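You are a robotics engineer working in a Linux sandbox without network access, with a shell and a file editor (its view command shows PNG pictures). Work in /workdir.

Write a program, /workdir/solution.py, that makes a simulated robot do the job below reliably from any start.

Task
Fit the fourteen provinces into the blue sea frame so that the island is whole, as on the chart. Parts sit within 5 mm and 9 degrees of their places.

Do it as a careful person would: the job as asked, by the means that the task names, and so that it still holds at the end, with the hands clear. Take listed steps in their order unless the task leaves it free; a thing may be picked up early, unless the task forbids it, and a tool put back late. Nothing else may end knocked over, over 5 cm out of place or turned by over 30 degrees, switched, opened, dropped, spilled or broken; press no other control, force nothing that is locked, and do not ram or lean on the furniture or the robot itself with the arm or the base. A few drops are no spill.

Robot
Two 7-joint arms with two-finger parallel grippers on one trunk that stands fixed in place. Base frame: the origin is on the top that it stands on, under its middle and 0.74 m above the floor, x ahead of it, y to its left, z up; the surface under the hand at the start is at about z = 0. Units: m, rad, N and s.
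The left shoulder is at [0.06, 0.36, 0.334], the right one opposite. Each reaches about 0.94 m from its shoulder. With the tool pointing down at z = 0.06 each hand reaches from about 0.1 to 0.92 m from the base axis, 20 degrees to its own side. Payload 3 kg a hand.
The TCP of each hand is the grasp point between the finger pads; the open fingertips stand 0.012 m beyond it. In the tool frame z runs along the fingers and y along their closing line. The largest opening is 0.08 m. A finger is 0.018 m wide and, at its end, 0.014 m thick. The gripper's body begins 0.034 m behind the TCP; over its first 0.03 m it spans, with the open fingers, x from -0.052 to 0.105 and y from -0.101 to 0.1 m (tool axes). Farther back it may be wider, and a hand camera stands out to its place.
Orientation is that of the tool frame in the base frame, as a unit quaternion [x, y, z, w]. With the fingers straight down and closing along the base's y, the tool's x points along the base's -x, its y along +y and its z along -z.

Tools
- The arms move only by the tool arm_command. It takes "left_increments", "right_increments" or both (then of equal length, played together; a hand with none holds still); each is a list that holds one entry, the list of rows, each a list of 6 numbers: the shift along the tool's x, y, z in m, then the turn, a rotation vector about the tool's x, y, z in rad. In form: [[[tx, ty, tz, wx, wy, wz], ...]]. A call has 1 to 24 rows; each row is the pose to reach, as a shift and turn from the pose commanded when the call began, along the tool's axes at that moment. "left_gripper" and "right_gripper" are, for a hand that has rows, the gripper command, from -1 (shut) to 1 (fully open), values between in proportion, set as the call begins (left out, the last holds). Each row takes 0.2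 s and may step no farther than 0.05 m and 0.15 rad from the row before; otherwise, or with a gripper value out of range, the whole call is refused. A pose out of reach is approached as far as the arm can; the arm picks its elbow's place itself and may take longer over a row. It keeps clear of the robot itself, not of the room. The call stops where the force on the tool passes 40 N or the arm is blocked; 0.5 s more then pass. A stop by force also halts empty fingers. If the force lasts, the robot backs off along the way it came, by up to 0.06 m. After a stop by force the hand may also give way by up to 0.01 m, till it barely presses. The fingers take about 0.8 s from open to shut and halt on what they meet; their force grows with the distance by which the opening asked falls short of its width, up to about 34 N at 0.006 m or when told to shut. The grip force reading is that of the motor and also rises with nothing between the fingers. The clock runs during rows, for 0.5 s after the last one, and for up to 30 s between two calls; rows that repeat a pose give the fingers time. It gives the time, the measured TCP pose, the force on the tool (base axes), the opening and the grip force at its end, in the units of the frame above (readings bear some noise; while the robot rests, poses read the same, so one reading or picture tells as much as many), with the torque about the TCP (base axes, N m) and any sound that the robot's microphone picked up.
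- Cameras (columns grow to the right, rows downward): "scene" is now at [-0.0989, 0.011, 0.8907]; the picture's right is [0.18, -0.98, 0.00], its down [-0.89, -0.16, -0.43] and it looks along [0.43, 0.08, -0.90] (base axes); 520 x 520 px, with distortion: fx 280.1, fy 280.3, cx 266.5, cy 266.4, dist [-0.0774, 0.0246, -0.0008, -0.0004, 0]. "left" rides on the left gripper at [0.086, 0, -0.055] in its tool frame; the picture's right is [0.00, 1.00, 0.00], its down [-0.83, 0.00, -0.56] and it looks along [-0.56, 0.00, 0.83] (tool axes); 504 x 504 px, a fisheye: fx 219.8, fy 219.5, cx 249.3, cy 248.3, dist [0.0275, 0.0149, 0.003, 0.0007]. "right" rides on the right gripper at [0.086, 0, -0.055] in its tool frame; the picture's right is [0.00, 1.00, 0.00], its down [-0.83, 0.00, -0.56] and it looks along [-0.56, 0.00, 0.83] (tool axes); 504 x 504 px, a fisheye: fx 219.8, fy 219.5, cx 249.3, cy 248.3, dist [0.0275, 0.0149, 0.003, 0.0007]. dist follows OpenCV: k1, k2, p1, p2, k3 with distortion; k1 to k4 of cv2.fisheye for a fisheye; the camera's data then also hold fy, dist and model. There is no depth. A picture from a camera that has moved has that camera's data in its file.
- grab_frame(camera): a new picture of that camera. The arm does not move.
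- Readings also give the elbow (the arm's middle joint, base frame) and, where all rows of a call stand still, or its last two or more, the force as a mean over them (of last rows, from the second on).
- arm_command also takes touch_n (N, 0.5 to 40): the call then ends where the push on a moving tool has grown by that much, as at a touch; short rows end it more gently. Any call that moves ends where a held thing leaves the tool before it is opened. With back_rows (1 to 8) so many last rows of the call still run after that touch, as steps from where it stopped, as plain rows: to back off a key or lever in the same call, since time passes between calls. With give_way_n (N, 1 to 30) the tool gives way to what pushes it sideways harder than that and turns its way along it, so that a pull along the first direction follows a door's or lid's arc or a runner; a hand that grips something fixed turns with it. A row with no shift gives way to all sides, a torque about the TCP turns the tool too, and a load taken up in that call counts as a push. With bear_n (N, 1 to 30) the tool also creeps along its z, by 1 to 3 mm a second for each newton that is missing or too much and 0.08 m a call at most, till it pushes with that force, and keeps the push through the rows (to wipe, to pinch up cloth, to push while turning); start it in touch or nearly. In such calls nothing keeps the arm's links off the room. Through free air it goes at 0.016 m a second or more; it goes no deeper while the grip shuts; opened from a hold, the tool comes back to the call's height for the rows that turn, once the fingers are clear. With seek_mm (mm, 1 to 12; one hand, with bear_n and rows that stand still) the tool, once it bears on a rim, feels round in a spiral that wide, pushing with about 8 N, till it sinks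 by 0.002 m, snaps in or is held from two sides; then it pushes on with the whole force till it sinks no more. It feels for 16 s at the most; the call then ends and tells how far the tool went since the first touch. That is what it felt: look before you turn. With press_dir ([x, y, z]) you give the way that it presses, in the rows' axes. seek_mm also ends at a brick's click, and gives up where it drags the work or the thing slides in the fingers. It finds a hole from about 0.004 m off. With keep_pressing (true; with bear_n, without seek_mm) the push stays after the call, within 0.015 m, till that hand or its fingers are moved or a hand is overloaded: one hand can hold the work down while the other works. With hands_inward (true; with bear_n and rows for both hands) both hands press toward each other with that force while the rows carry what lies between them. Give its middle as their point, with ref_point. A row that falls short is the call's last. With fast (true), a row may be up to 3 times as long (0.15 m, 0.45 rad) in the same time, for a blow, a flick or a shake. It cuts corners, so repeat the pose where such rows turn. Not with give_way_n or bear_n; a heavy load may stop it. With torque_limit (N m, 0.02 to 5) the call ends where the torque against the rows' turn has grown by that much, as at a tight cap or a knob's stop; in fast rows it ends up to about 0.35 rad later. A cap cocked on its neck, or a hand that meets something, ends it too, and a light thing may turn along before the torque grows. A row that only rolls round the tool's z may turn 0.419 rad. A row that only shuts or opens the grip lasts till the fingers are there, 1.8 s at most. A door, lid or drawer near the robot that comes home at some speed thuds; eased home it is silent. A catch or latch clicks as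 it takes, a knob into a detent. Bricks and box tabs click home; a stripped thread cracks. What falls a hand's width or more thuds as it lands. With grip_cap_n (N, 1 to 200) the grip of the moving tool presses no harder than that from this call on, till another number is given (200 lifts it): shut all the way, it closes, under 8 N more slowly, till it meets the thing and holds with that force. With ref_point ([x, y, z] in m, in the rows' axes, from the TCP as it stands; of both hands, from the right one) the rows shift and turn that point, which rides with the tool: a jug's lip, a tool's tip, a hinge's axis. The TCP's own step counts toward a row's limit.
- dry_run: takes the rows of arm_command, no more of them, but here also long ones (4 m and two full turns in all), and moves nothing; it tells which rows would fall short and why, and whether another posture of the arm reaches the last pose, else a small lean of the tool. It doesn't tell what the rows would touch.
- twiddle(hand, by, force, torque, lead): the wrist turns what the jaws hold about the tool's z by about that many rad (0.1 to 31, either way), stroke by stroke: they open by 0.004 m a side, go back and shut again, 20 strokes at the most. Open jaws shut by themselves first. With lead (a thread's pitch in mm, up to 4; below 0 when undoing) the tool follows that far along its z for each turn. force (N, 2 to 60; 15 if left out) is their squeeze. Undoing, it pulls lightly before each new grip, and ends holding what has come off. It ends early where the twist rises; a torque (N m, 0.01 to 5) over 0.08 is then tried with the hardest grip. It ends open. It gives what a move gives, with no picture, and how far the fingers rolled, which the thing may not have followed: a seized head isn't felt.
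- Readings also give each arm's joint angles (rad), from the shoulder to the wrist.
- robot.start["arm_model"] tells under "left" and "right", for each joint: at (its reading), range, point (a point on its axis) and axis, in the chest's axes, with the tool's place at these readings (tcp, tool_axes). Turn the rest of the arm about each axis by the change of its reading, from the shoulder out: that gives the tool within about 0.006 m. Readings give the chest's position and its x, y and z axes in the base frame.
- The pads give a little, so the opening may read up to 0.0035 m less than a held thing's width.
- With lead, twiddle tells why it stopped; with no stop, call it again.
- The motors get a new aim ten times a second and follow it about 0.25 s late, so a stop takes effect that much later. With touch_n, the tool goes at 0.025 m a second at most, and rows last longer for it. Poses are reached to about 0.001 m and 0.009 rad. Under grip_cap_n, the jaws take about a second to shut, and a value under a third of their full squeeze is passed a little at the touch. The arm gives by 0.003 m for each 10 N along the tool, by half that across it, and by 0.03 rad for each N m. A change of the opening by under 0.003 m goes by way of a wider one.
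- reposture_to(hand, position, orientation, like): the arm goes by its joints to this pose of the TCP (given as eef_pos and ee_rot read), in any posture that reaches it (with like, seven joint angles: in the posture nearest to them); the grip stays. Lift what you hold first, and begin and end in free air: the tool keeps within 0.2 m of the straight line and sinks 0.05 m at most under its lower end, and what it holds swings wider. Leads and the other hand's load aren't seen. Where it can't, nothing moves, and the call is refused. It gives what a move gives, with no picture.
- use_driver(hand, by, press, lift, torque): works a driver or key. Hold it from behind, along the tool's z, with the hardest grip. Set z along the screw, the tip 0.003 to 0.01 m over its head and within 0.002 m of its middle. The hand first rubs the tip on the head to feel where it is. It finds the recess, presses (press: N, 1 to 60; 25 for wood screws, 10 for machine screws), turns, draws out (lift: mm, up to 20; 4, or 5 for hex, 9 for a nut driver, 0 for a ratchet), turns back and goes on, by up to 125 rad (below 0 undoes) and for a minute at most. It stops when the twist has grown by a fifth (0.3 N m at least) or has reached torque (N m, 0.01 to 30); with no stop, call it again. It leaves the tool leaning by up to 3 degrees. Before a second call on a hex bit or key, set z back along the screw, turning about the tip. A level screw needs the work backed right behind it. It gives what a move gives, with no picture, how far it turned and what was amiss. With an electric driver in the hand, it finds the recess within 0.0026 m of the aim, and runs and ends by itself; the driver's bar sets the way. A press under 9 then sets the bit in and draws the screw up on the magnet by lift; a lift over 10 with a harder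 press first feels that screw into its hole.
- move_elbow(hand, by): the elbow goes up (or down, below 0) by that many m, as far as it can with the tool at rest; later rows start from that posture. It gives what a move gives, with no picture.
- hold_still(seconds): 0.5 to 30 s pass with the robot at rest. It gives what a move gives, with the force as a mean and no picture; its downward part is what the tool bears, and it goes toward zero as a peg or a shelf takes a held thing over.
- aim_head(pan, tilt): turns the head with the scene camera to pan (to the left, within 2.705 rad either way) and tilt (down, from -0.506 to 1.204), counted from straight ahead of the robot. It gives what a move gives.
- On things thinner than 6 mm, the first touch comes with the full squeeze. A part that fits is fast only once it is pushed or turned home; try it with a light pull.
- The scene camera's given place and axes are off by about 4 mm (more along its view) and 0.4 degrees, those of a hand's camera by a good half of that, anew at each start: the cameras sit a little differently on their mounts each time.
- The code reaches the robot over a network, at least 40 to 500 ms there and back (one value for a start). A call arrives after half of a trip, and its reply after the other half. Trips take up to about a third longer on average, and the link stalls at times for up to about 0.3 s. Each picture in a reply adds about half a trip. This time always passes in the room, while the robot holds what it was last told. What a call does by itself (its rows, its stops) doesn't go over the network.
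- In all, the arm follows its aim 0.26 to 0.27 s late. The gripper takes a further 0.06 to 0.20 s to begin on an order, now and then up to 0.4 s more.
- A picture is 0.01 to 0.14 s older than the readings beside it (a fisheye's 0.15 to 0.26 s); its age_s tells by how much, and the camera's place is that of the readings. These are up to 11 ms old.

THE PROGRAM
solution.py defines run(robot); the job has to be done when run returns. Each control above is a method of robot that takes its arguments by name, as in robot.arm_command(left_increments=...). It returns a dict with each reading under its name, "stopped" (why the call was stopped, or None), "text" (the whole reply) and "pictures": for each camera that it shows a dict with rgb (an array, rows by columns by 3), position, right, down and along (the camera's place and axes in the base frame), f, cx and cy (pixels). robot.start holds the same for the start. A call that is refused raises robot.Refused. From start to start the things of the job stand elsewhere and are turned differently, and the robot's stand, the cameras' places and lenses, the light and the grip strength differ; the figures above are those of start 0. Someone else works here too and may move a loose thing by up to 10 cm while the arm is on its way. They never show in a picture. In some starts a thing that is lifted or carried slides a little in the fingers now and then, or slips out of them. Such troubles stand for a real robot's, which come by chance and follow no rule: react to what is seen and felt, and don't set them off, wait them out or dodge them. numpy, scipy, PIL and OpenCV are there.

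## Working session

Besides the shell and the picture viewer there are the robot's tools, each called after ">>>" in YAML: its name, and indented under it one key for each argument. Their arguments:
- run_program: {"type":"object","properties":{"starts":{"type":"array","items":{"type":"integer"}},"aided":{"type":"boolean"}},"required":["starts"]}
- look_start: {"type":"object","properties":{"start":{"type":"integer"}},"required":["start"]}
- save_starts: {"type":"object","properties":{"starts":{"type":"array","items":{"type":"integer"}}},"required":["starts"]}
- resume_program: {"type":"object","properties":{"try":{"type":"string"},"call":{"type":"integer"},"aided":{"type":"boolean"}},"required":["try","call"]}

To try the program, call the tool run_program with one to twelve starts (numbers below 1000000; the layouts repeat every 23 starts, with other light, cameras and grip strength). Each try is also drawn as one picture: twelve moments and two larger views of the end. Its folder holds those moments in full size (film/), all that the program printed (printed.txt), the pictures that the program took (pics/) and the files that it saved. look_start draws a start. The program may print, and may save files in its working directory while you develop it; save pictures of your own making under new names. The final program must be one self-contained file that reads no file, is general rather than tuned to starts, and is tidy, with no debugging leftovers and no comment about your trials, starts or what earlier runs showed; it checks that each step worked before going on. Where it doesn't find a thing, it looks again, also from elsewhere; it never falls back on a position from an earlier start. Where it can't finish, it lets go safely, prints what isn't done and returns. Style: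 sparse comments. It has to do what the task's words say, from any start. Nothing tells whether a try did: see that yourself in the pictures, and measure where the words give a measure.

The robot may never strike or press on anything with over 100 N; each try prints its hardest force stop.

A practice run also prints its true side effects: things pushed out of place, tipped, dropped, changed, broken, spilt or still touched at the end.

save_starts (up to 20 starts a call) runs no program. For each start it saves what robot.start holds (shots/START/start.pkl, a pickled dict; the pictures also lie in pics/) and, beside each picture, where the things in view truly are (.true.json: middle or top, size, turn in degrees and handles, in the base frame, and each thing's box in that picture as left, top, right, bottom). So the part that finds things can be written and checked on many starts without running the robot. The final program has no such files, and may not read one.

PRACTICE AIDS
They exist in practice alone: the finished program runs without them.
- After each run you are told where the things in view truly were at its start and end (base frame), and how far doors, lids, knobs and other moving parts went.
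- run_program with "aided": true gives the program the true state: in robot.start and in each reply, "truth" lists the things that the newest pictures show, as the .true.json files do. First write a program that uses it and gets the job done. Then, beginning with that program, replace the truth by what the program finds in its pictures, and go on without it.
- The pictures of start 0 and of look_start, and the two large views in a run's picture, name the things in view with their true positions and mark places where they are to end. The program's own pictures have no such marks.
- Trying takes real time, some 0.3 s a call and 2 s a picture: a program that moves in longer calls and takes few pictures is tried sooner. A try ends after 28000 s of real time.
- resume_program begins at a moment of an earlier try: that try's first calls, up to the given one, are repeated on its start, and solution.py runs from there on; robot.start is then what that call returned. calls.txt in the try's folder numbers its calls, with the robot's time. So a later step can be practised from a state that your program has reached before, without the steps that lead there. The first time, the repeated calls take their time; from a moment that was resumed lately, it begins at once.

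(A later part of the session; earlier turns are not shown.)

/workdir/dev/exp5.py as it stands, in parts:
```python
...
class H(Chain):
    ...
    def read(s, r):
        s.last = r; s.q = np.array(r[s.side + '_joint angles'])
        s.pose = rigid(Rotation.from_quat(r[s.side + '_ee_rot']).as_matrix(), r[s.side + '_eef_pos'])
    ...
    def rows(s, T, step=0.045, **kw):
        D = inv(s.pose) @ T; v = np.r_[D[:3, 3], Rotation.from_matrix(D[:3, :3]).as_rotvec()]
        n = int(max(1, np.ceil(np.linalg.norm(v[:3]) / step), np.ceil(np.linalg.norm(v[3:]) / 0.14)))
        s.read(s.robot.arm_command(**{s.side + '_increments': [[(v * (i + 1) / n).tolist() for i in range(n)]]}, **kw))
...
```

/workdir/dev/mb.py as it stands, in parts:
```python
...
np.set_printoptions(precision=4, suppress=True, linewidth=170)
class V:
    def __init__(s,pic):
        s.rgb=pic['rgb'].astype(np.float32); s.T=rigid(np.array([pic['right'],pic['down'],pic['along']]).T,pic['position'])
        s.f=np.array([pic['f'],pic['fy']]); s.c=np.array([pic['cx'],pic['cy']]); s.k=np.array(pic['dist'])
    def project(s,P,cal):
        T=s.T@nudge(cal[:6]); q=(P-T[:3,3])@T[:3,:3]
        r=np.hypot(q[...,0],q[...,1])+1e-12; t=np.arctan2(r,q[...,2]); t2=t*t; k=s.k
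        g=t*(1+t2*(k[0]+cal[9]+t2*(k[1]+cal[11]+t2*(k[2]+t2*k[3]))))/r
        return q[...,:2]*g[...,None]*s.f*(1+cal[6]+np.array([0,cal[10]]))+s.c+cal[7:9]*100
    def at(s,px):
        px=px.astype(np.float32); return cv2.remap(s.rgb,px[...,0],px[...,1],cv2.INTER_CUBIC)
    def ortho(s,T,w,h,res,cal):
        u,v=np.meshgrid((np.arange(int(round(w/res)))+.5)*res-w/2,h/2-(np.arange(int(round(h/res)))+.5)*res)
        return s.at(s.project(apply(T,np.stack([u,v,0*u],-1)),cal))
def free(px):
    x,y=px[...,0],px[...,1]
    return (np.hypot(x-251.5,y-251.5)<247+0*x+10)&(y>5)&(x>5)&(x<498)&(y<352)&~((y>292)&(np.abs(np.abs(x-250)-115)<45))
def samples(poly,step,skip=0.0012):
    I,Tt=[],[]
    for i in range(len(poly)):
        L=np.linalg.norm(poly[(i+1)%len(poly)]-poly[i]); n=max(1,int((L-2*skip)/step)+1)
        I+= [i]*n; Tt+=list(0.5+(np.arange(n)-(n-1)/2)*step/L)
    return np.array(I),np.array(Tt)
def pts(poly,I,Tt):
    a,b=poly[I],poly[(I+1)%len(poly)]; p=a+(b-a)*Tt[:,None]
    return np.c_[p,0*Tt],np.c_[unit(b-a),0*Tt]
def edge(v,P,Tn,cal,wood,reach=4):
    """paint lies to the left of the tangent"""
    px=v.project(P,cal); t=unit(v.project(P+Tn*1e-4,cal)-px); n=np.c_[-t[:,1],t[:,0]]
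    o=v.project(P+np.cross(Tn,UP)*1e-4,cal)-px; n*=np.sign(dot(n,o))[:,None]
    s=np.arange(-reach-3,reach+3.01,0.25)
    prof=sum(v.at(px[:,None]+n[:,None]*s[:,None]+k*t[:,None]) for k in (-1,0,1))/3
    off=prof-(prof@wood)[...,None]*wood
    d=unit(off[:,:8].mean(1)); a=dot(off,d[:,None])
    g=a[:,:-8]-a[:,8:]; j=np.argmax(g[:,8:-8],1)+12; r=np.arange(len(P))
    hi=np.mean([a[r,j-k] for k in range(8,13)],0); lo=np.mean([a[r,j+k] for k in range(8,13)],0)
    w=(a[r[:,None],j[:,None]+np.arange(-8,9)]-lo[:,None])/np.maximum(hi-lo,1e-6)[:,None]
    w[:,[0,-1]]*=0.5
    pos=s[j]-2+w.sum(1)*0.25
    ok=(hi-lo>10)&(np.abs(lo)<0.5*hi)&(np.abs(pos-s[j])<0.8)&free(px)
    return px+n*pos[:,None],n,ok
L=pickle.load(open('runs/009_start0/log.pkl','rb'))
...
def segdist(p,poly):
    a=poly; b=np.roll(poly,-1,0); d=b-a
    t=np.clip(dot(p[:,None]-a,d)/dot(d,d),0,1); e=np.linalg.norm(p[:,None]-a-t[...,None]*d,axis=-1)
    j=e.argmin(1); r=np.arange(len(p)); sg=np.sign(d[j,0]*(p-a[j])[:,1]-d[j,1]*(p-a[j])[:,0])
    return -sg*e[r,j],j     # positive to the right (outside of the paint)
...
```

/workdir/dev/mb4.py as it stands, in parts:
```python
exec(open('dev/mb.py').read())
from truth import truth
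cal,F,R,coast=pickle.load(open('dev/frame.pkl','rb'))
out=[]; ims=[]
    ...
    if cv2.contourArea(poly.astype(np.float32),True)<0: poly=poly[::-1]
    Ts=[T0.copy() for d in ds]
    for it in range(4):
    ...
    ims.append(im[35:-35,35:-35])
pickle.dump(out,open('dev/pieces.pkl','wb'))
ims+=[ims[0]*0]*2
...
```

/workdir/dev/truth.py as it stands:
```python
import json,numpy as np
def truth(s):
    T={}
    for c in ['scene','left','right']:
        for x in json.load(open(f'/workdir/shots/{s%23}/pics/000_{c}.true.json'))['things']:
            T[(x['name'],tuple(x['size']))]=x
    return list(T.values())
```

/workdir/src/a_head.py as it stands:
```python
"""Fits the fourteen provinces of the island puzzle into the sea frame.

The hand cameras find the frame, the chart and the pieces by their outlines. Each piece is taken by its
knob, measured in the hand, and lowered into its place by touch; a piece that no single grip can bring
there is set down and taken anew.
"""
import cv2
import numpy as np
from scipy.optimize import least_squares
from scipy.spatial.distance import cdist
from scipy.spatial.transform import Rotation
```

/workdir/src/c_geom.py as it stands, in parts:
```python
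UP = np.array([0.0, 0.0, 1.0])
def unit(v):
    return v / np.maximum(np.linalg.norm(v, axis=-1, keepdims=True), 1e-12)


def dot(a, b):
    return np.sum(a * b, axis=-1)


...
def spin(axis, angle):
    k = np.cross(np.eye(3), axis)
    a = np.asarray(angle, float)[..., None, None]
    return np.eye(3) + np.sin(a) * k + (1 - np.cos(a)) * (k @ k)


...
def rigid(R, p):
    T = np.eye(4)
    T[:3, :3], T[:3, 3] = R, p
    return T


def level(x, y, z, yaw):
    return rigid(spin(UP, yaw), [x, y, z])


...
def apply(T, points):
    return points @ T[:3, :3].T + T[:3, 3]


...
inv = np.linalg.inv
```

View /workdir/dev/m0.png

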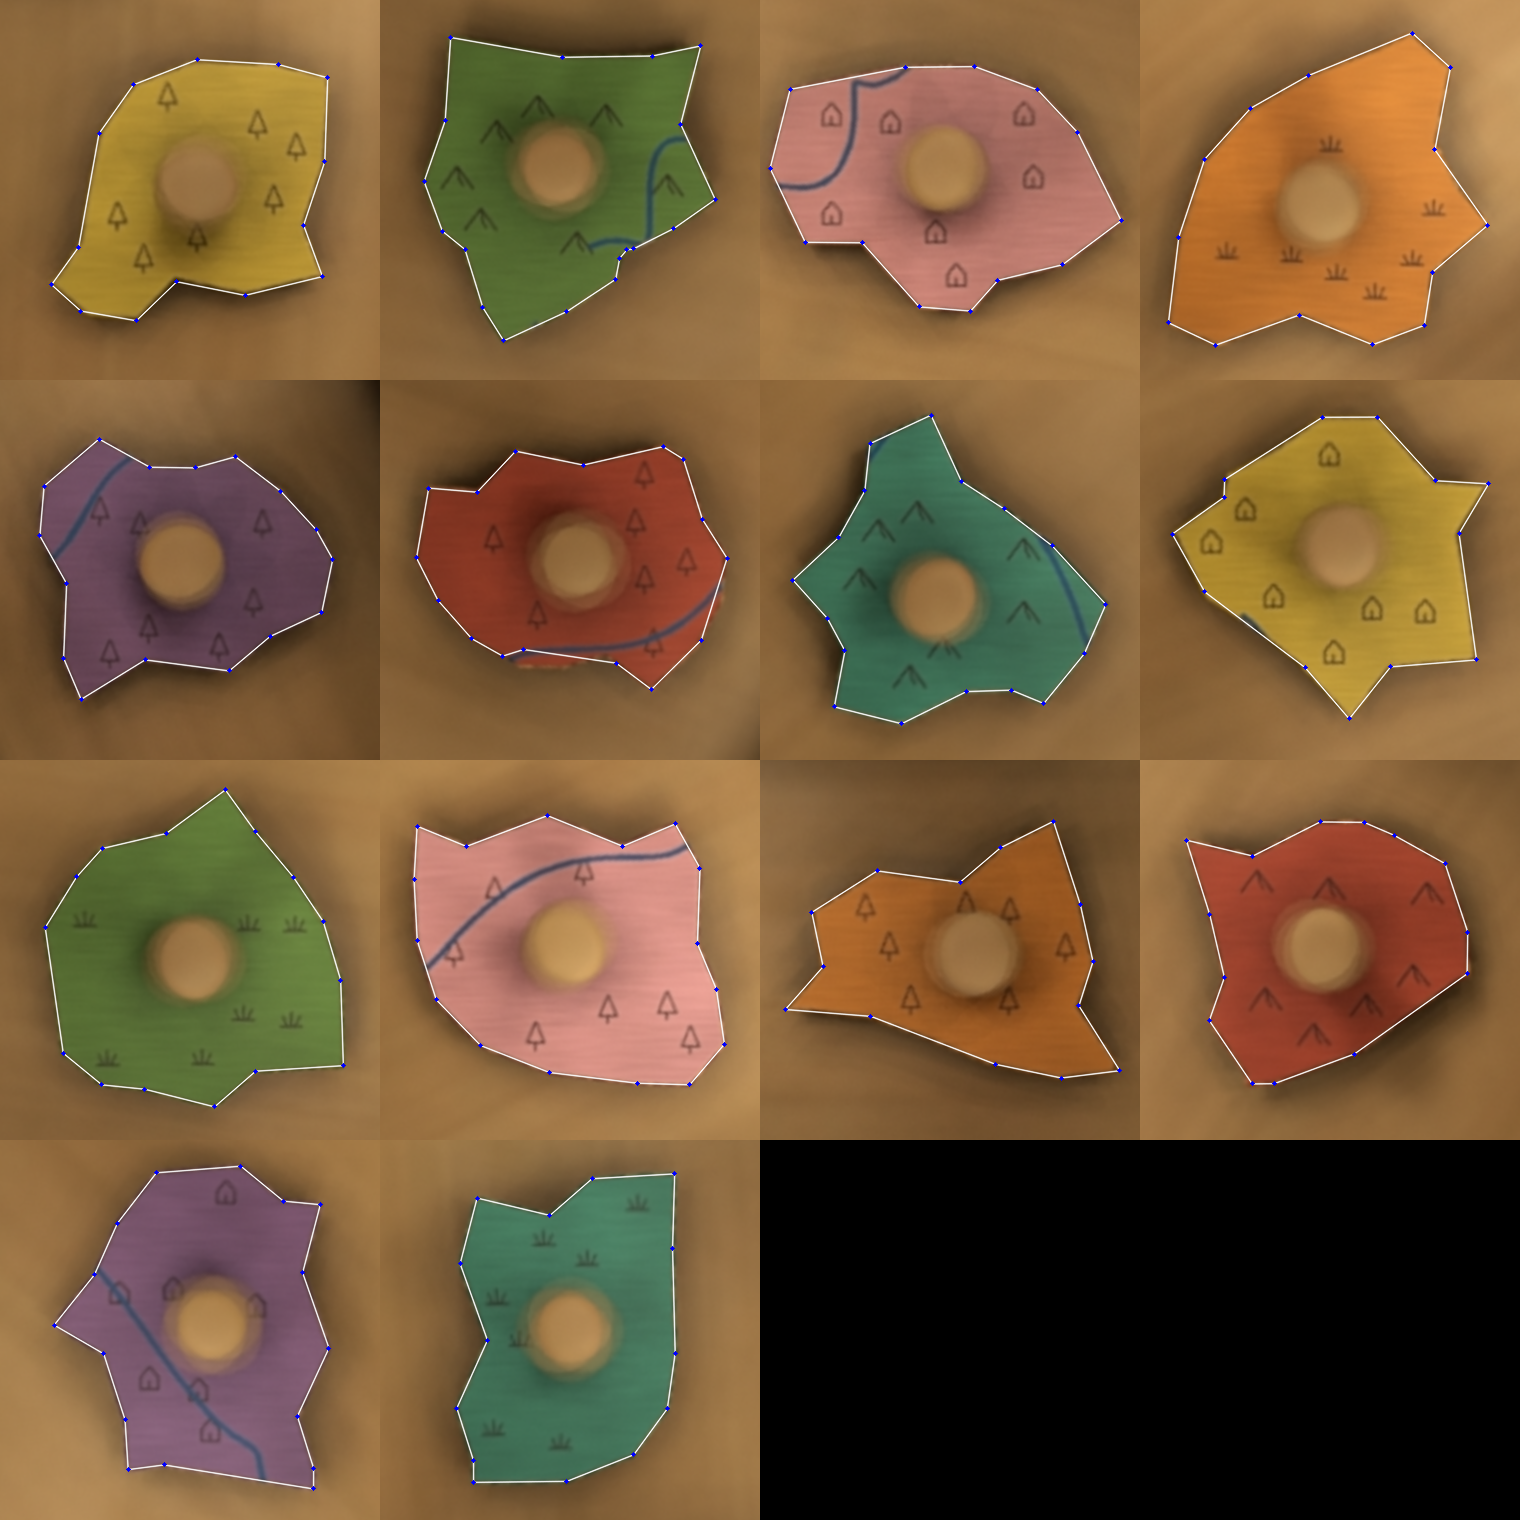

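```bash
cd /workdir; python3 - <<'E'
s=open('dev/mb.py').read()
s=s.replace("d=unit(off[:,:8].mean(1)); a=dot(off,d[:,None])","d=unit(off[:,:8].mean(1)); a=dot(off,d[:,None]) if not MAG else np.linalg.norm(off,axis=-1)")
s=s.replace("class V:","MAG=False\nclass V:")
open('dev/mb.py','w').write(s)
s=open('dev/mb4.py').read()
s=s.replace("Z=0.007","Z=0.008").replace("    Ts=[T0.copy()","    MAG=len(out) in (1,5,11)\n    Ts=[T0.copy()")
open('dev/mb4.py','w').write(s)
E
python3 dev/mb4.py | grep -v '   z'
cat > dev/mb5.py <<'E'
exec(open('dev/mb.py').read())
cal,F,R,coast=pickle.load(open('dev/frame.pkl','rb')); PC=pickle.load(open('dev/pieces.pkl','rb'))
def chartT(y):
    C=level(0.5445+y[0],0.09+y[1],0,-np.pi/2+y[2])@rigid(spin([1,0,0],1.082+y[3]),[0,0,0])@level(0,0.135+y[4],0,0); return C
y=np.array([0,0,0,0,0,1.35]); paper=unit(np.array([200,175,135.]))
P,Tn=pts(R,*samples(R,0.004,0.004))
for reach in (14,8,4,2):
    C=chartT(y); obs=[]
    for d in L[17:24]:
        # edge() wants a level plane: hand it the chart's frame as the world
        v=V(d['pic']); v.T=inv(C)@v.T
        obs.append((d['v'],)+edge(v,P*y[5],Tn,cal,paper,reach))
    r=least_squares(lambda y: np.concatenate([dot(v.project(apply(chartT(y),P[ok]*y[5]),cal)-e[ok],n[ok]) for v,e,n,ok in obs]),y,x_scale=1e-3,loss='soft_l1',f_scale=.3); y=r.x
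    print(y,np.median(np.abs(r.fun)),len(r.fun))
C=chartT(y); print(C, np.degrees(1.082+y[3]))
res=0.0002; acc=0;W=0
u,v=np.meshgrid((np.arange(1600)+.5)*res-.16,.12-(np.arange(1200)+.5)*res); Pw=apply(C,np.stack([u,v,0*u],-1)*y[5])
for d in L[17:24]:
    px=d['v'].project(Pw,cal); r=np.linalg.norm(Pw-d['v'].T[:3,3],axis=-1)
    w=cv2.GaussianBlur(cv2.erode(free(px).astype(np.uint8),np.ones((31,31))).astype(np.float32),(0,0),6)/r**8+1e-3
    acc=acc+d['v'].at(px)*w[...,None]; W=W+w
o=(acc/W[...,None]).astype(np.float32); np.save('dev/chart_mosaic.npy',o)
cv2.imwrite('dev/m0.png',o[...,::-1])
E
python3 dev/mb5.py
```

```text
yellow [0.056, 0.051] 14 mad 0.104 size [54.7279 51.6706] mid [-0.0264 -0.058 ] knob [2.3491 0.3883 6.7965] 0.00017 centroid [2.3414 0.5004]
green  [0.059, 0.061] 18 mad 0.041 size [57.4166 60.5631] mid [0.0106 0.47  ] knob [-1.8979  3.8143  7.1968] 0.00014 centroid [-1.9239  3.6975]
pink p [0.07, 0.049] 13 mad 0.034 size [69.5327 48.4013] mid [-0.8745  0.155 ] knob [-1.9444  2.0981  6.918 ] 0.00012 centroid [-1.913   2.2605]
orange [0.064, 0.063] 14 mad 0.108 size [63.2506 61.7978] mid [-0.3031  0.1511] knob [-0.4997 -3.2543  6.7775] 0.00014 centroid [-0.5794 -3.1173]
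purple [0.059, 0.053] 16 mad 0.041 size [57.9997 51.5568] mid [-0.819   0.1408] knob [-3.2239  1.1643  7.0369] 0.0001 centroid [-2.9451  1.2763]
red pr [0.062, 0.049] 17 mad 0.080 size [61.2141 48.0057] mid [0.2608 0.3693] knob [1.4469 1.5805 7.0182] 0.00015 centroid [1.5184 1.6003]
teal p [0.063, 0.062] 17 mad 0.030 size [61.9907 61.1185] mid [-0.0626  0.1709] knob [-1.154  -3.7917  7.0695] 9e-05 centroid [-1.2348 -3.9346]
yellow [0.062, 0.06] 13 mad 0.170 size [62.5995 59.7296] mid [0.1301 0.3398] knob [2.0411 2.5428 6.8316] 0.00022 centroid [2.2342 2.8061]
green  [0.06, 0.064] 16 mad 0.042 size [59.0363 62.9243] mid [0.8637 0.1634] knob [ 0.6813 -2.848   7.0234] 0.00014 centroid [ 0.6926 -2.7202]
pink p [0.062, 0.054] 16 mad 0.042 size [61.4685 53.3124] mid [-0.1035 -0.0798] knob [ 0.3872 -0.1119  6.9215] 9e-05 centroid [ 0.3037 -0.0687]
orange [0.065, 0.051] 14 mad 0.131 size [66.1767 50.7017] mid [0.452  0.0037] knob [ 3.5377 -2.2364  6.9188] 9e-05 centroid [ 3.6354 -2.0147]
red pr [0.057, 0.053] 14 mad 0.081 size [55.6434 51.8047] mid [-0.5558 -0.4936] knob [-0.7615  1.3824  6.9722] 0.00013 centroid [-0.7199  1.3325]
purple [0.055, 0.064] 16 mad 0.043 size [54.4243 63.9107] mid [0.3112 0.442 ] knob [3.664  0.7503 7.03  ] 0.00013 centroid [3.6999 0.8016]
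teal p [0.044, 0.062] 14 mad 0.052 size [43.2401 61.1017] mid [-0.7765  0.3691] knob [0.0277 0.0418 7.0372] 0.00014 centroid [0.0881 0.0057]
[-0.0027 -0.0001  0.0002 -0.0319  0.0096  1.311 ] 0.15744707258381574 697
[-0.0026 -0.0001  0.0001 -0.0318  0.0093  1.3094] 0.13364789845762778 858
[-0.0026 -0.0001  0.0004 -0.0316  0.0093  1.3094] 0.1338911780792744 967
[-0.0026 -0.0001  0.0003 -0.0317  0.0093  1.3094] 0.13796022505011907 975
[[ 0.0003  0.4973 -0.8676  0.6137]
 [-1.      0.0002 -0.0003  0.0899]
 [ 0.      0.8676  0.4973  0.1252]
 [ 0.      0.      0.      1.    ]] 60.17946864989656[ WARN:0@7.961] global loadsave.cpp:1063 imwrite_ Unsupported depth image for selected encoder is fallbacked to CV_8U.
```

View /workdir/dev/m0.png

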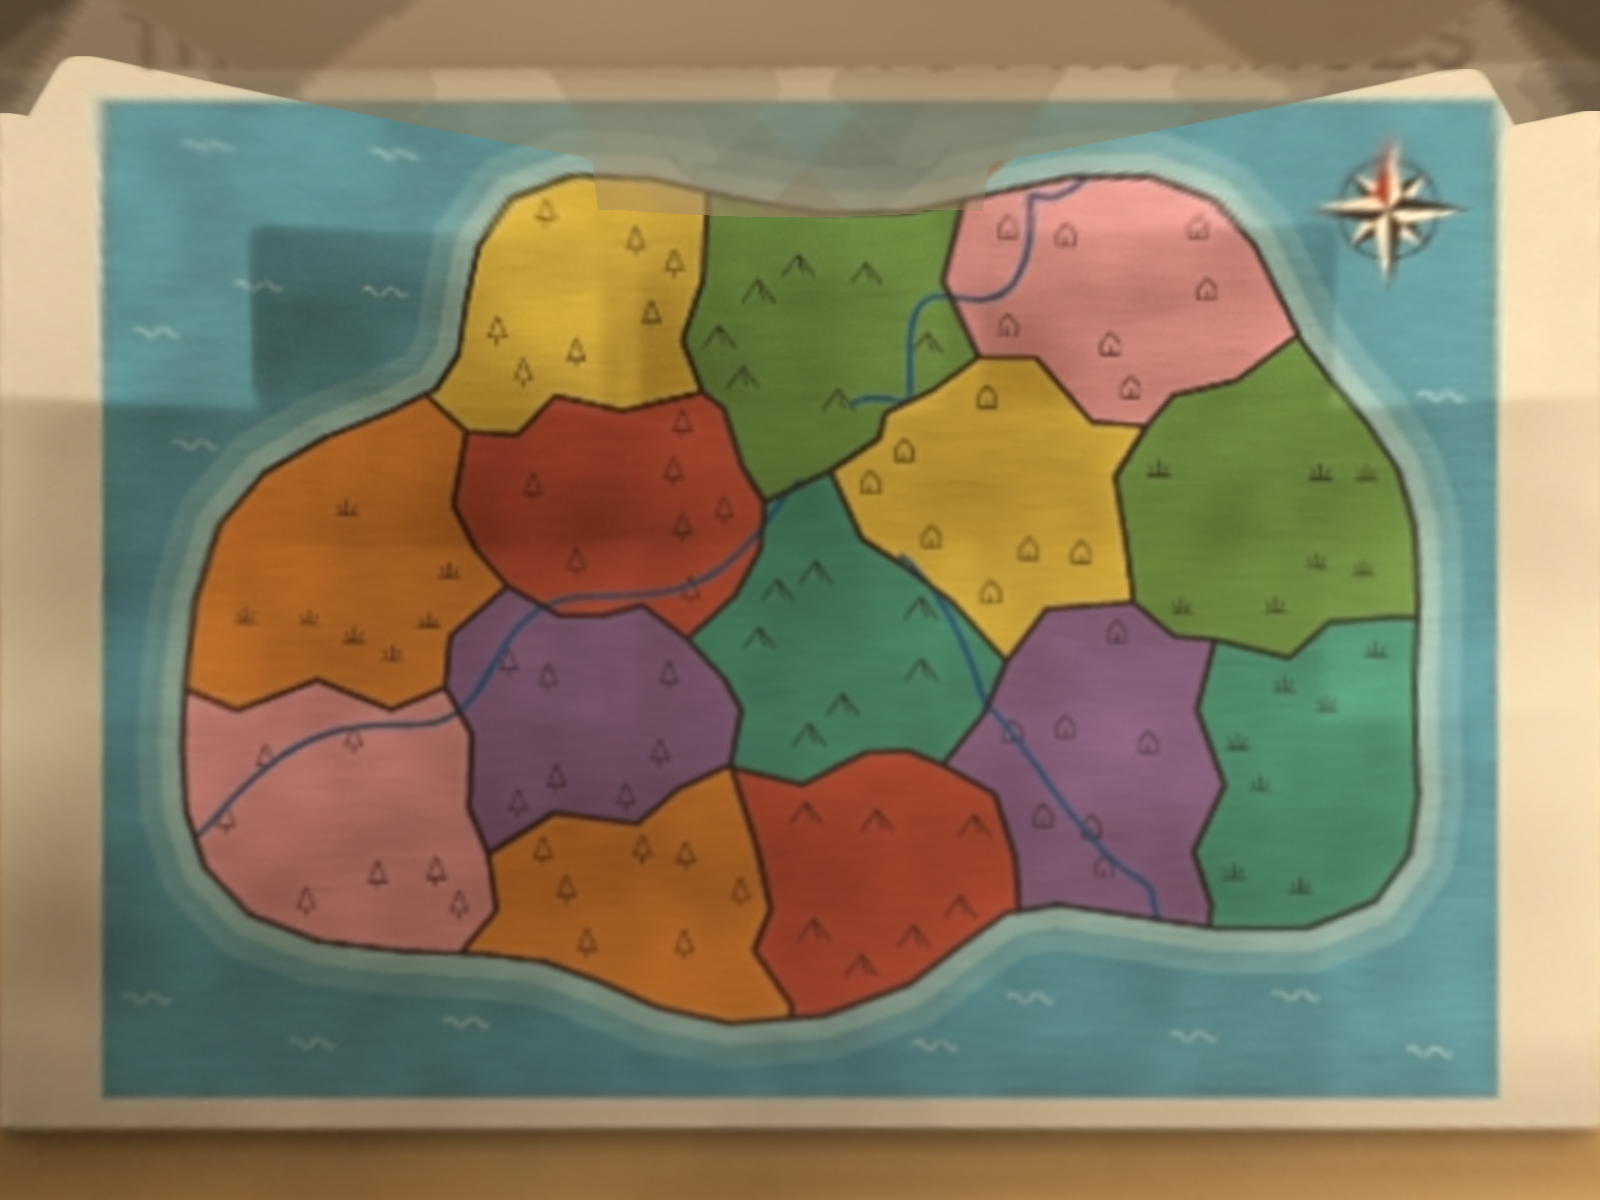

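```bash
cd /workdir; cat > dev/mb6.py <<'E'
exec(open('dev/mb.py').read())
cal,F,R,coast=pickle.load(open('dev/frame.pkl','rb')); PC=pickle.load(open('dev/pieces.pkl','rb'))
c0=np.array([(580,300),(820,320),(1110,285),(345,560),(590,720),(610,510),(850,650),(1000,500),(1270,510),(340,815),(650,895),(875,880),(1110,770),(1315,770)])
c0=np.c_[c0[:,0]*.0002-.16,.12-c0[:,1]*.0002]
polys=[p['poly']-p['knob'] for p in PC]
S=[pts(p,*samples(p,0.0015,0.002))[0][:,:2] for p in polys]
def place(y,i,P): return P@spin(UP,y[3*i+2])[:2,:2].T+y[3*i:3*i+2]
y=np.r_[np.c_[c0,np.zeros(14)].ravel(),0.001,0.001,np.zeros(14)]
def gaps(y):
    Q=[place(y,i,polys[i]) for i in range(14)]+[coast]; out=[]
    for i in range(14):
        s=place(y,i,S[i]); D=np.array([segdist(s,Q[j])[0] if j!=i and (j==14 or np.linalg.norm(c0[i]-c0[j])<0.09) else np.ones(len(s)) for j in range(15)])
        j=D.argmin(0); out.append((D.min(0),j))
    return out
def res(y):
    b=np.r_[y[44:],0]
    return np.concatenate([(d-np.where(j==14,y[43],y[42])+b[i]+b[j])*1e3 for i,(d,j) in enumerate(gaps(y))]+[b[[1,2,4,6,8,9,12,13]]*1e4])
for fs in (1,0.15):
    r=least_squares(res,y,x_scale=1e-3,loss='soft_l1',f_scale=fs,max_nfev=15); y=r.x
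print(y[:42].reshape(-1,3)*1000,y[42:44]*1000,y[44:]*1000,np.median(np.abs(r.fun)),np.percentile(np.abs(r.fun),[90,99]))
pickle.dump((y,polys),open('dev/jig.pkl','wb'))
o=np.clip(np.load('dev/chart_mosaic.npy'),0,255).astype(np.uint8)
for Q in [place(y,i,polys[i]) for i in range(14)]+[coast]:
    cv2.polylines(o,[np.round(np.c_[(Q[:,0]+.16)/.0002-.5,(.12-Q[:,1])/.0002-.5]*16).astype(np.int32)],True,(255,255,255),1,cv2.LINE_AA,4)
cv2.imwrite('dev/m0.png',o[100:1100,100:1500,::-1])
E
time python3 dev/mb6.py
```

```text
[[-43.86    57.7615  -0.0005]
 [  5.4537  50.9223  32.1928]
 [ 65.047   59.9452 -32.1647]
 [-93.4601   1.7171   1.3924]
 [-41.7938 -24.0711   0.001 ]
 [-37.5308  16.5662   0.0846]
 [ 11.619  -11.5822   0.0006]
 [ 40.0835  20.21     3.3192]
 [ 93.2147  16.8216  -0.1004]
 [-88.8606 -48.4035  -0.5335]
 [-29.971  -59.0408  -0.0003]
 [ 15.0023 -57.1494   0.0001]
 [ 61.5677 -32.1004   2.1655]
 [102.5405 -34.473   -0.0015]] [1.74   2.8656] [ 0.2444 -0.6122  0.0777 -0.9818  0.0544  0.6962  0.4145  0.9435  0.6162  0.0485  3.7654  0.5056  0.122   0.9523] 0.8421635500255829 [ 4.5425 47.8958]
real	0m28.895s
user	0m29.261s
sys	0m0.322s
```

View /workdir/dev/m0.png

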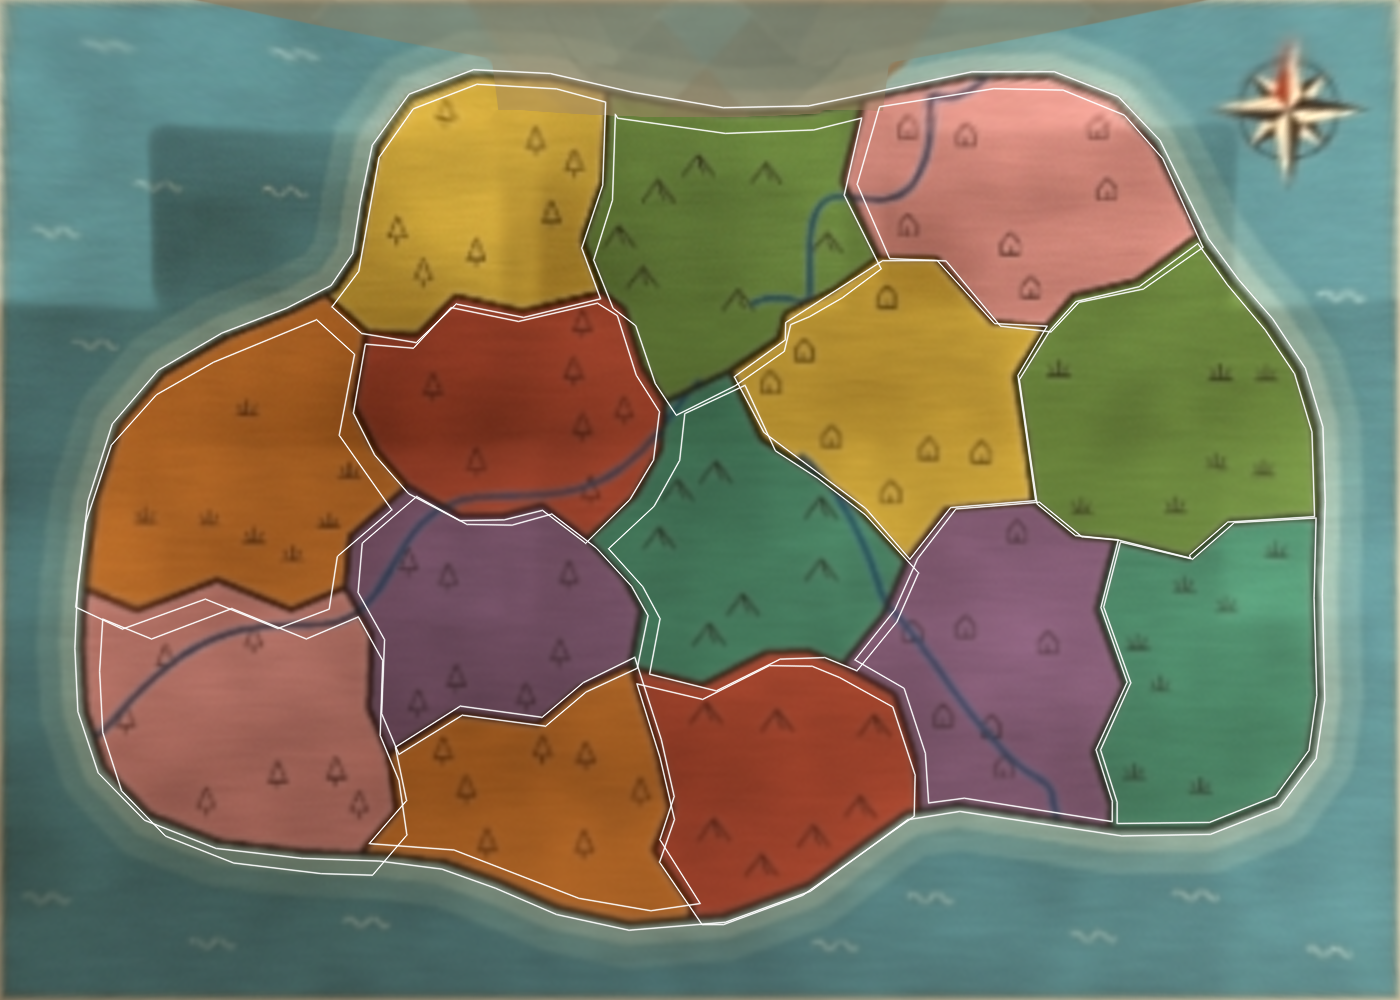

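```bash
cd /workdir; cat >> dev/mb.py <<'E'
def gn(f,x,scale,n=8,h=1e-6):
    x=np.array(x,float)
    for _ in range(n):
        r=f(x); J=np.stack([(f(x+h*e)-r)/h for e in np.eye(len(x))],1); w=1/(1+(r/scale)**2)
        x=x-np.linalg.lstsq(J*np.sqrt(w)[:,None],r*np.sqrt(w),rcond=1e-9)[0]
    return x,f(x)
def sdist(p,poly):
    d=np.abs(segdist(p,poly)[0]); c=poly.astype(np.float32)*1000
    ins=np.array([cv2.pointPolygonTest(c,(float(a)*1000,float(b)*1000),False) for a,b in p])>0
    return np.where(ins,-d,d)*np.sign(cv2.contourArea(c,True))
E
cat > dev/mb6.py <<'E'
exec(open('dev/mb.py').read())
from scipy import ndimage as ndi
cal,F,R,coast=pickle.load(open('dev/frame.pkl','rb')); PC=pickle.load(open('dev/pieces.pkl','rb'))
c0=np.array([(580,300),(820,320),(1110,285),(345,560),(590,720),(610,510),(850,650),(1000,500),(1270,510),(340,815),(650,895),(875,880),(1110,770),(1315,770)])
c0=np.c_[c0[:,0]*.0002-.16,.12-c0[:,1]*.0002]
polys=[p['poly']-p['knob'] for p in PC]
ST=[pts(p,*samples(p,0.0015,0.002)) for p in polys]; S=[s[0][:,:2] for s in ST]; N=[np.cross(s[1],UP)[:,:2] for s in ST]
o=np.load('dev/chart_mosaic.npy'); g=np.log(o.max(-1)+5); dark=ndi.gaussian_filter(g,6)-ndi.gaussian_filter(g,1.5)
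def place(y,i,P): return P@spin(UP,y[3*i+2])[:2,:2].T+y[3*i:3*i+2]
def sc(P): return ndi.map_coordinates(dark,[(.12-P[...,1])/.0002-.5,(P[...,0]+.16)/.0002-.5],order=1).mean(-1)
from scipy.optimize import minimize
Y=[]
for i in range(14):
    D=np.stack(np.meshgrid(*[np.arange(-.008,.008,.0003)]*2),-1).reshape(-1,2)+c0[i]
    c=D[sc(D[:,None]+S[i]+N[i]*0.0006).argmax()]
    r=minimize(lambda v:-sc((S[i]+N[i]*v[3]*1e-3)@spin(UP,v[2]*.03)[:2,:2].T+c+v[:2]*1e-3),[0,0,0,.6],method='Powell'); v=r.x
    Y.append([*(c+v[:2]*1e-3),v[2]*.03,v[3]*1e-3]); print(i,np.array(Y[-1])*1000,r.fun)
Y=np.array(Y)
y=np.r_[Y[:,:3].ravel(),Y[:,3],0.0006]
for it in range(3):
    Q=[place(y,i,polys[i]) for i in range(14)]+[coast]; rows=[]
    for i in range(14):
        s=place(y,i,S[i]); D=np.array([np.abs(segdist(s,Q[j])[0]) if j!=i else np.ones(len(s)) for j in range(15)]); J=D.argmin(0)
        for j in set(J): rows.append((i,j,S[i][J==j],segdist(s[J==j],Q[j])[1]))
    def res(y):
        out=[]
        for i,j,s,k in rows:
            q=coast if j==14 else place(y,j,polys[j]); a=q[k]; t=unit(q[(k+1)%len(q)]-a); p=place(y,i,s)-a
            out.append((t[:,1]*p[:,0]-t[:,0]*p[:,1]-y[42+i]-y[42+j])*1e3)
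        return np.concatenate(out)
    y,r=gn(res,y,0.2,4); print(np.median(np.abs(r)),np.percentile(np.abs(r),[90,99]))
print(np.c_[y[:42].reshape(-1,3),y[42:56],y[:42].reshape(-1,3)-Y[:,:3]]*1000,y[56]*1000)
pickle.dump((y,polys,Y),open('dev/jig.pkl','wb'))
o=np.clip(o,0,255).astype(np.uint8)
for Q in [place(y,i,polys[i]) for i in range(14)]+[coast]:
    cv2.polylines(o,[np.round(np.c_[(Q[:,0]+.16)/.0002-.5,(.12-Q[:,1])/.0002-.5]*16).astype(np.int32)],True,(255,255,255),1,cv2.LINE_AA,4)
cv2.imwrite('dev/m0.png',o[100:1100,100:1500,::-1])
E
time python3 dev/mb6.py
```

```text
0 [-43.959   59.4826  -4.6365   0.4558] -0.28389382
1 [ 4.1634 54.1997 10.5638  0.6196] -0.25719085
2 [63.006  61.7303 -5.9812  0.8427] -0.29232782
3 [-91.2619   5.9989   8.575    0.496 ] -0.28651696
4 [-43.6264 -22.9214   0.9646   0.5268] -0.26288208
5 [-36.827   18.0542  -8.5888   0.6458] -0.27282313
6 [ 8.4646 -9.6052  4.8949  0.5608] -0.31954777
7 [39.4056 20.3191 -5.259   0.4829] -0.29960012
8 [93.2846 17.3953  4.1764  0.5986] -0.2928612
9 [-91.6696 -43.4442   2.1791   0.7428] -0.28527412
10 [-31.2623 -61.0258  -9.4434   0.5612] -0.2480736
11 [ 14.9105 -54.8328  -3.2264   0.6852] -0.25286907
12 [ 60.2679 -32.7102   9.9566   0.6345] -0.2744717
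13 [101.9633 -34.8976   0.7958   0.6467] -0.26790336
0.03250832598806667 [0.1529 0.5263]
0.03257988930612009 [0.1502 0.5268]
0.03266975004389736 [0.1502 0.5267]
[[-44.2036  59.4931  -6.2281   0.4126  -0.2445   0.0104  -1.5915]
 [  4.1355  54.3307   8.7028   0.9189  -0.0278   0.131   -1.861 ]
 [ 63.2922  61.8341  -2.508    0.8406   0.2862   0.1038   3.4732]
 [-91.7427   5.7599  10.3743   0.5783  -0.4808  -0.239    1.7993]
 [-43.9278 -23.3048  -0.5033   0.7699  -0.3014  -0.3835  -1.468 ]
 [-37.134   17.9203  -1.4588   0.6998  -0.3069  -0.1339   7.13  ]
 [  8.5278  -9.7763   6.7082   0.7763   0.0631  -0.1711   1.8133]
 [ 39.6123  20.3444  -5.0323   0.4291   0.2067   0.0253   0.2266]
 [ 93.6831  17.4512   2.428    0.8282   0.3986   0.056   -1.7484]
 [-92.1603 -43.8267   5.018    0.758   -0.4907  -0.3826   2.8388]
 [-31.3827 -61.5295  -7.242    0.5723  -0.1204  -0.5037   2.2014]
 [ 14.9103 -55.29    -3.135    0.7056  -0.0003  -0.4573   0.0914]
 [ 60.4344 -32.9922   8.169    0.7907   0.1665  -0.282   -1.7876]
 [102.431  -35.2361  -2.2873   0.8363   0.4677  -0.3385  -3.0831]] 0.8759933389732735
real	0m16.733s
user	0m17.235s
sys	0m0.533s
```

View /workdir/dev/m0.png

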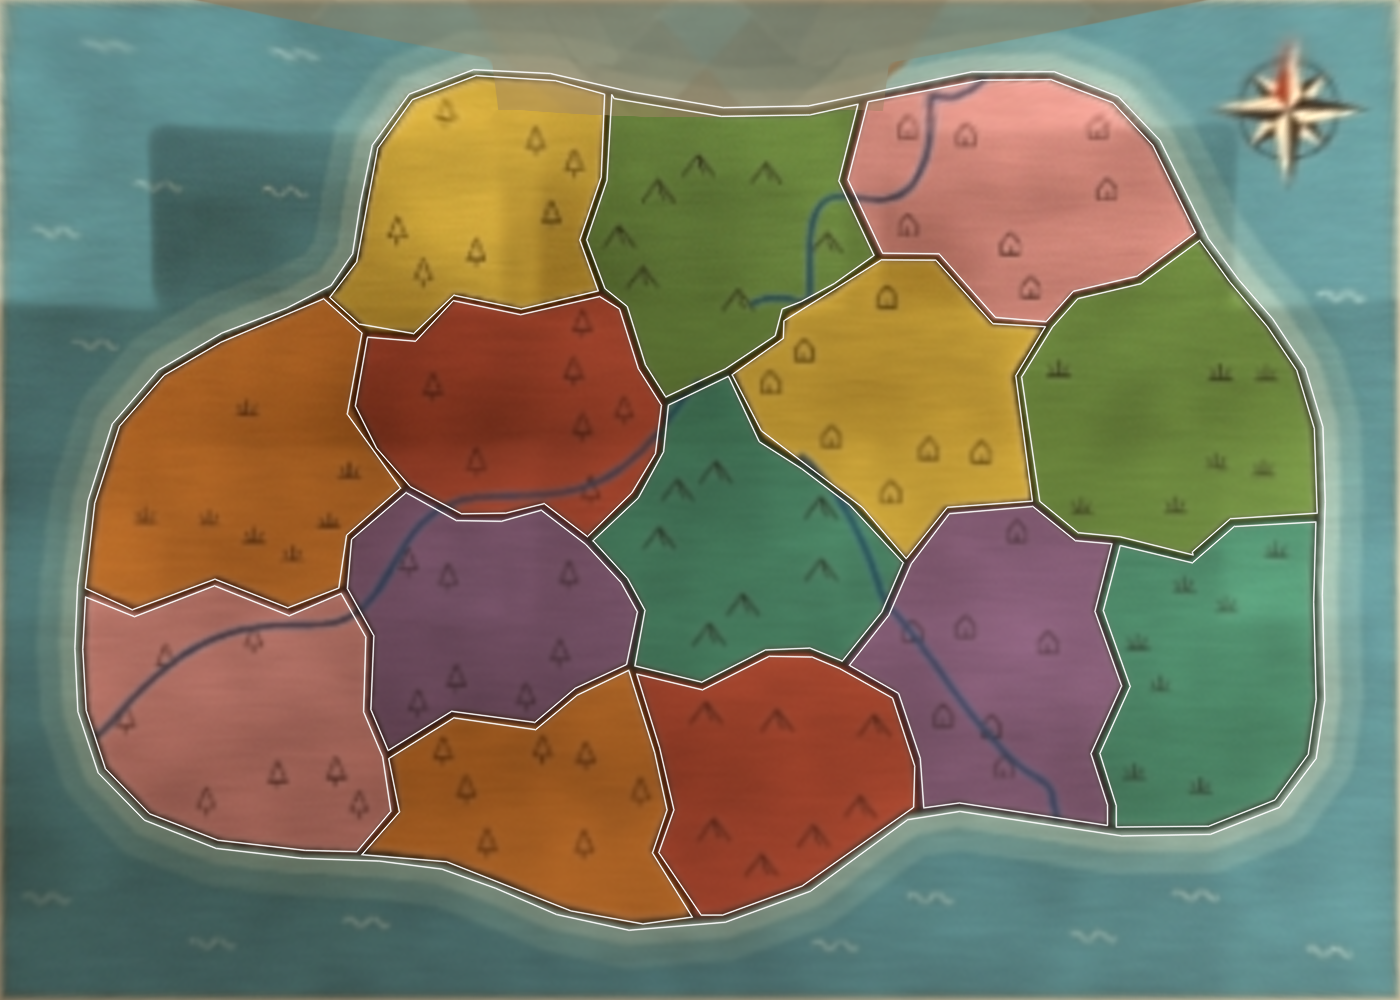

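```bash
cd /workdir; cat > dev/t2.py <<'E'
import sys; sys.path.insert(0,'dev')
from geo import *; from truth import truth
for s in range(23):
    T=truth(s); f=[x for x in T if 'frame' in x['name']][0]; c=[x for x in T if 'chart' in x['name']]
    P=np.array([x['centre'][:2] for x in T if 'province' in x['name']])
    D=np.linalg.norm(P[:,None]-P,axis=-1)+np.eye(len(P))
    st=pickle.load(open(f'shots/{s}/start.pkl','rb'))
    print(s,f['centre'][:2],f['yaw'],'| chart',c[0]['centre'][:2],c[0]['yaw'],'| n',len(P),P.min(0),P.max(0),'dy',(P[:,1].min()-f['centre'][1]).round(2),(P[:,1].max()-f['centre'][1]).round(2),'near %.3f'%D.min(),np.round(st['left_eef_pos'],2),np.round(st['right_eef_pos'],2))
E
python3 dev/t2.py
```

```text
0 [0.337, 0.09] -90.0 | chart [0.641, 0.09] -90.0 | n 14 [ 0.112 -0.268] [0.572 0.516] dy -0.36 0.43 near 0.084 [0.5  0.24 0.28] [ 0.65 -0.24  0.25]
1 [0.287, 0.24] -90.0 | chart [0.591, 0.24] -90.0 | n 14 [ 0.051 -0.122] [0.546 0.665] dy -0.36 0.43 near 0.097 [0.07 0.78 0.33] [0.64 0.04 0.29]
2 [0.361, 0.13] 1.0 | chart [0.649, 0.082] -91.0 | n 14 [ 0.129 -0.262] [0.6   0.535] dy -0.39 0.4 near 0.075 [0.5  0.27 0.3 ] [ 0.58 -0.06  0.32]
3 [0.33, -0.106] -89.0 | chart [0.641, -0.11] -90.0 | n 14 [ 0.116 -0.515] [0.627 0.367] dy -0.41 0.47 near 0.098 [0.52 0.08 0.32] [ 0.51 -0.38  0.3 ]Traceback (most recent call last):
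  File "/workdir/dev/t2.py", line 8, in <module>
    print(s,f['centre'][:2],f['yaw'],'| chart',c[0]['centre'][:2],c[0]['yaw'],'| n',len(P),P.min(0),P.max(0),'dy',(P[:,1].min()-f['centre'][1]).round(2),(P[:,1].max()-f['centre'][1]).round(2),'near %.3f'%D.min(),np.round(st['left_eef_pos'],2),np.round(st['right_eef_pos'],2))
                                               ~^^^
IndexError: list index out of range
```

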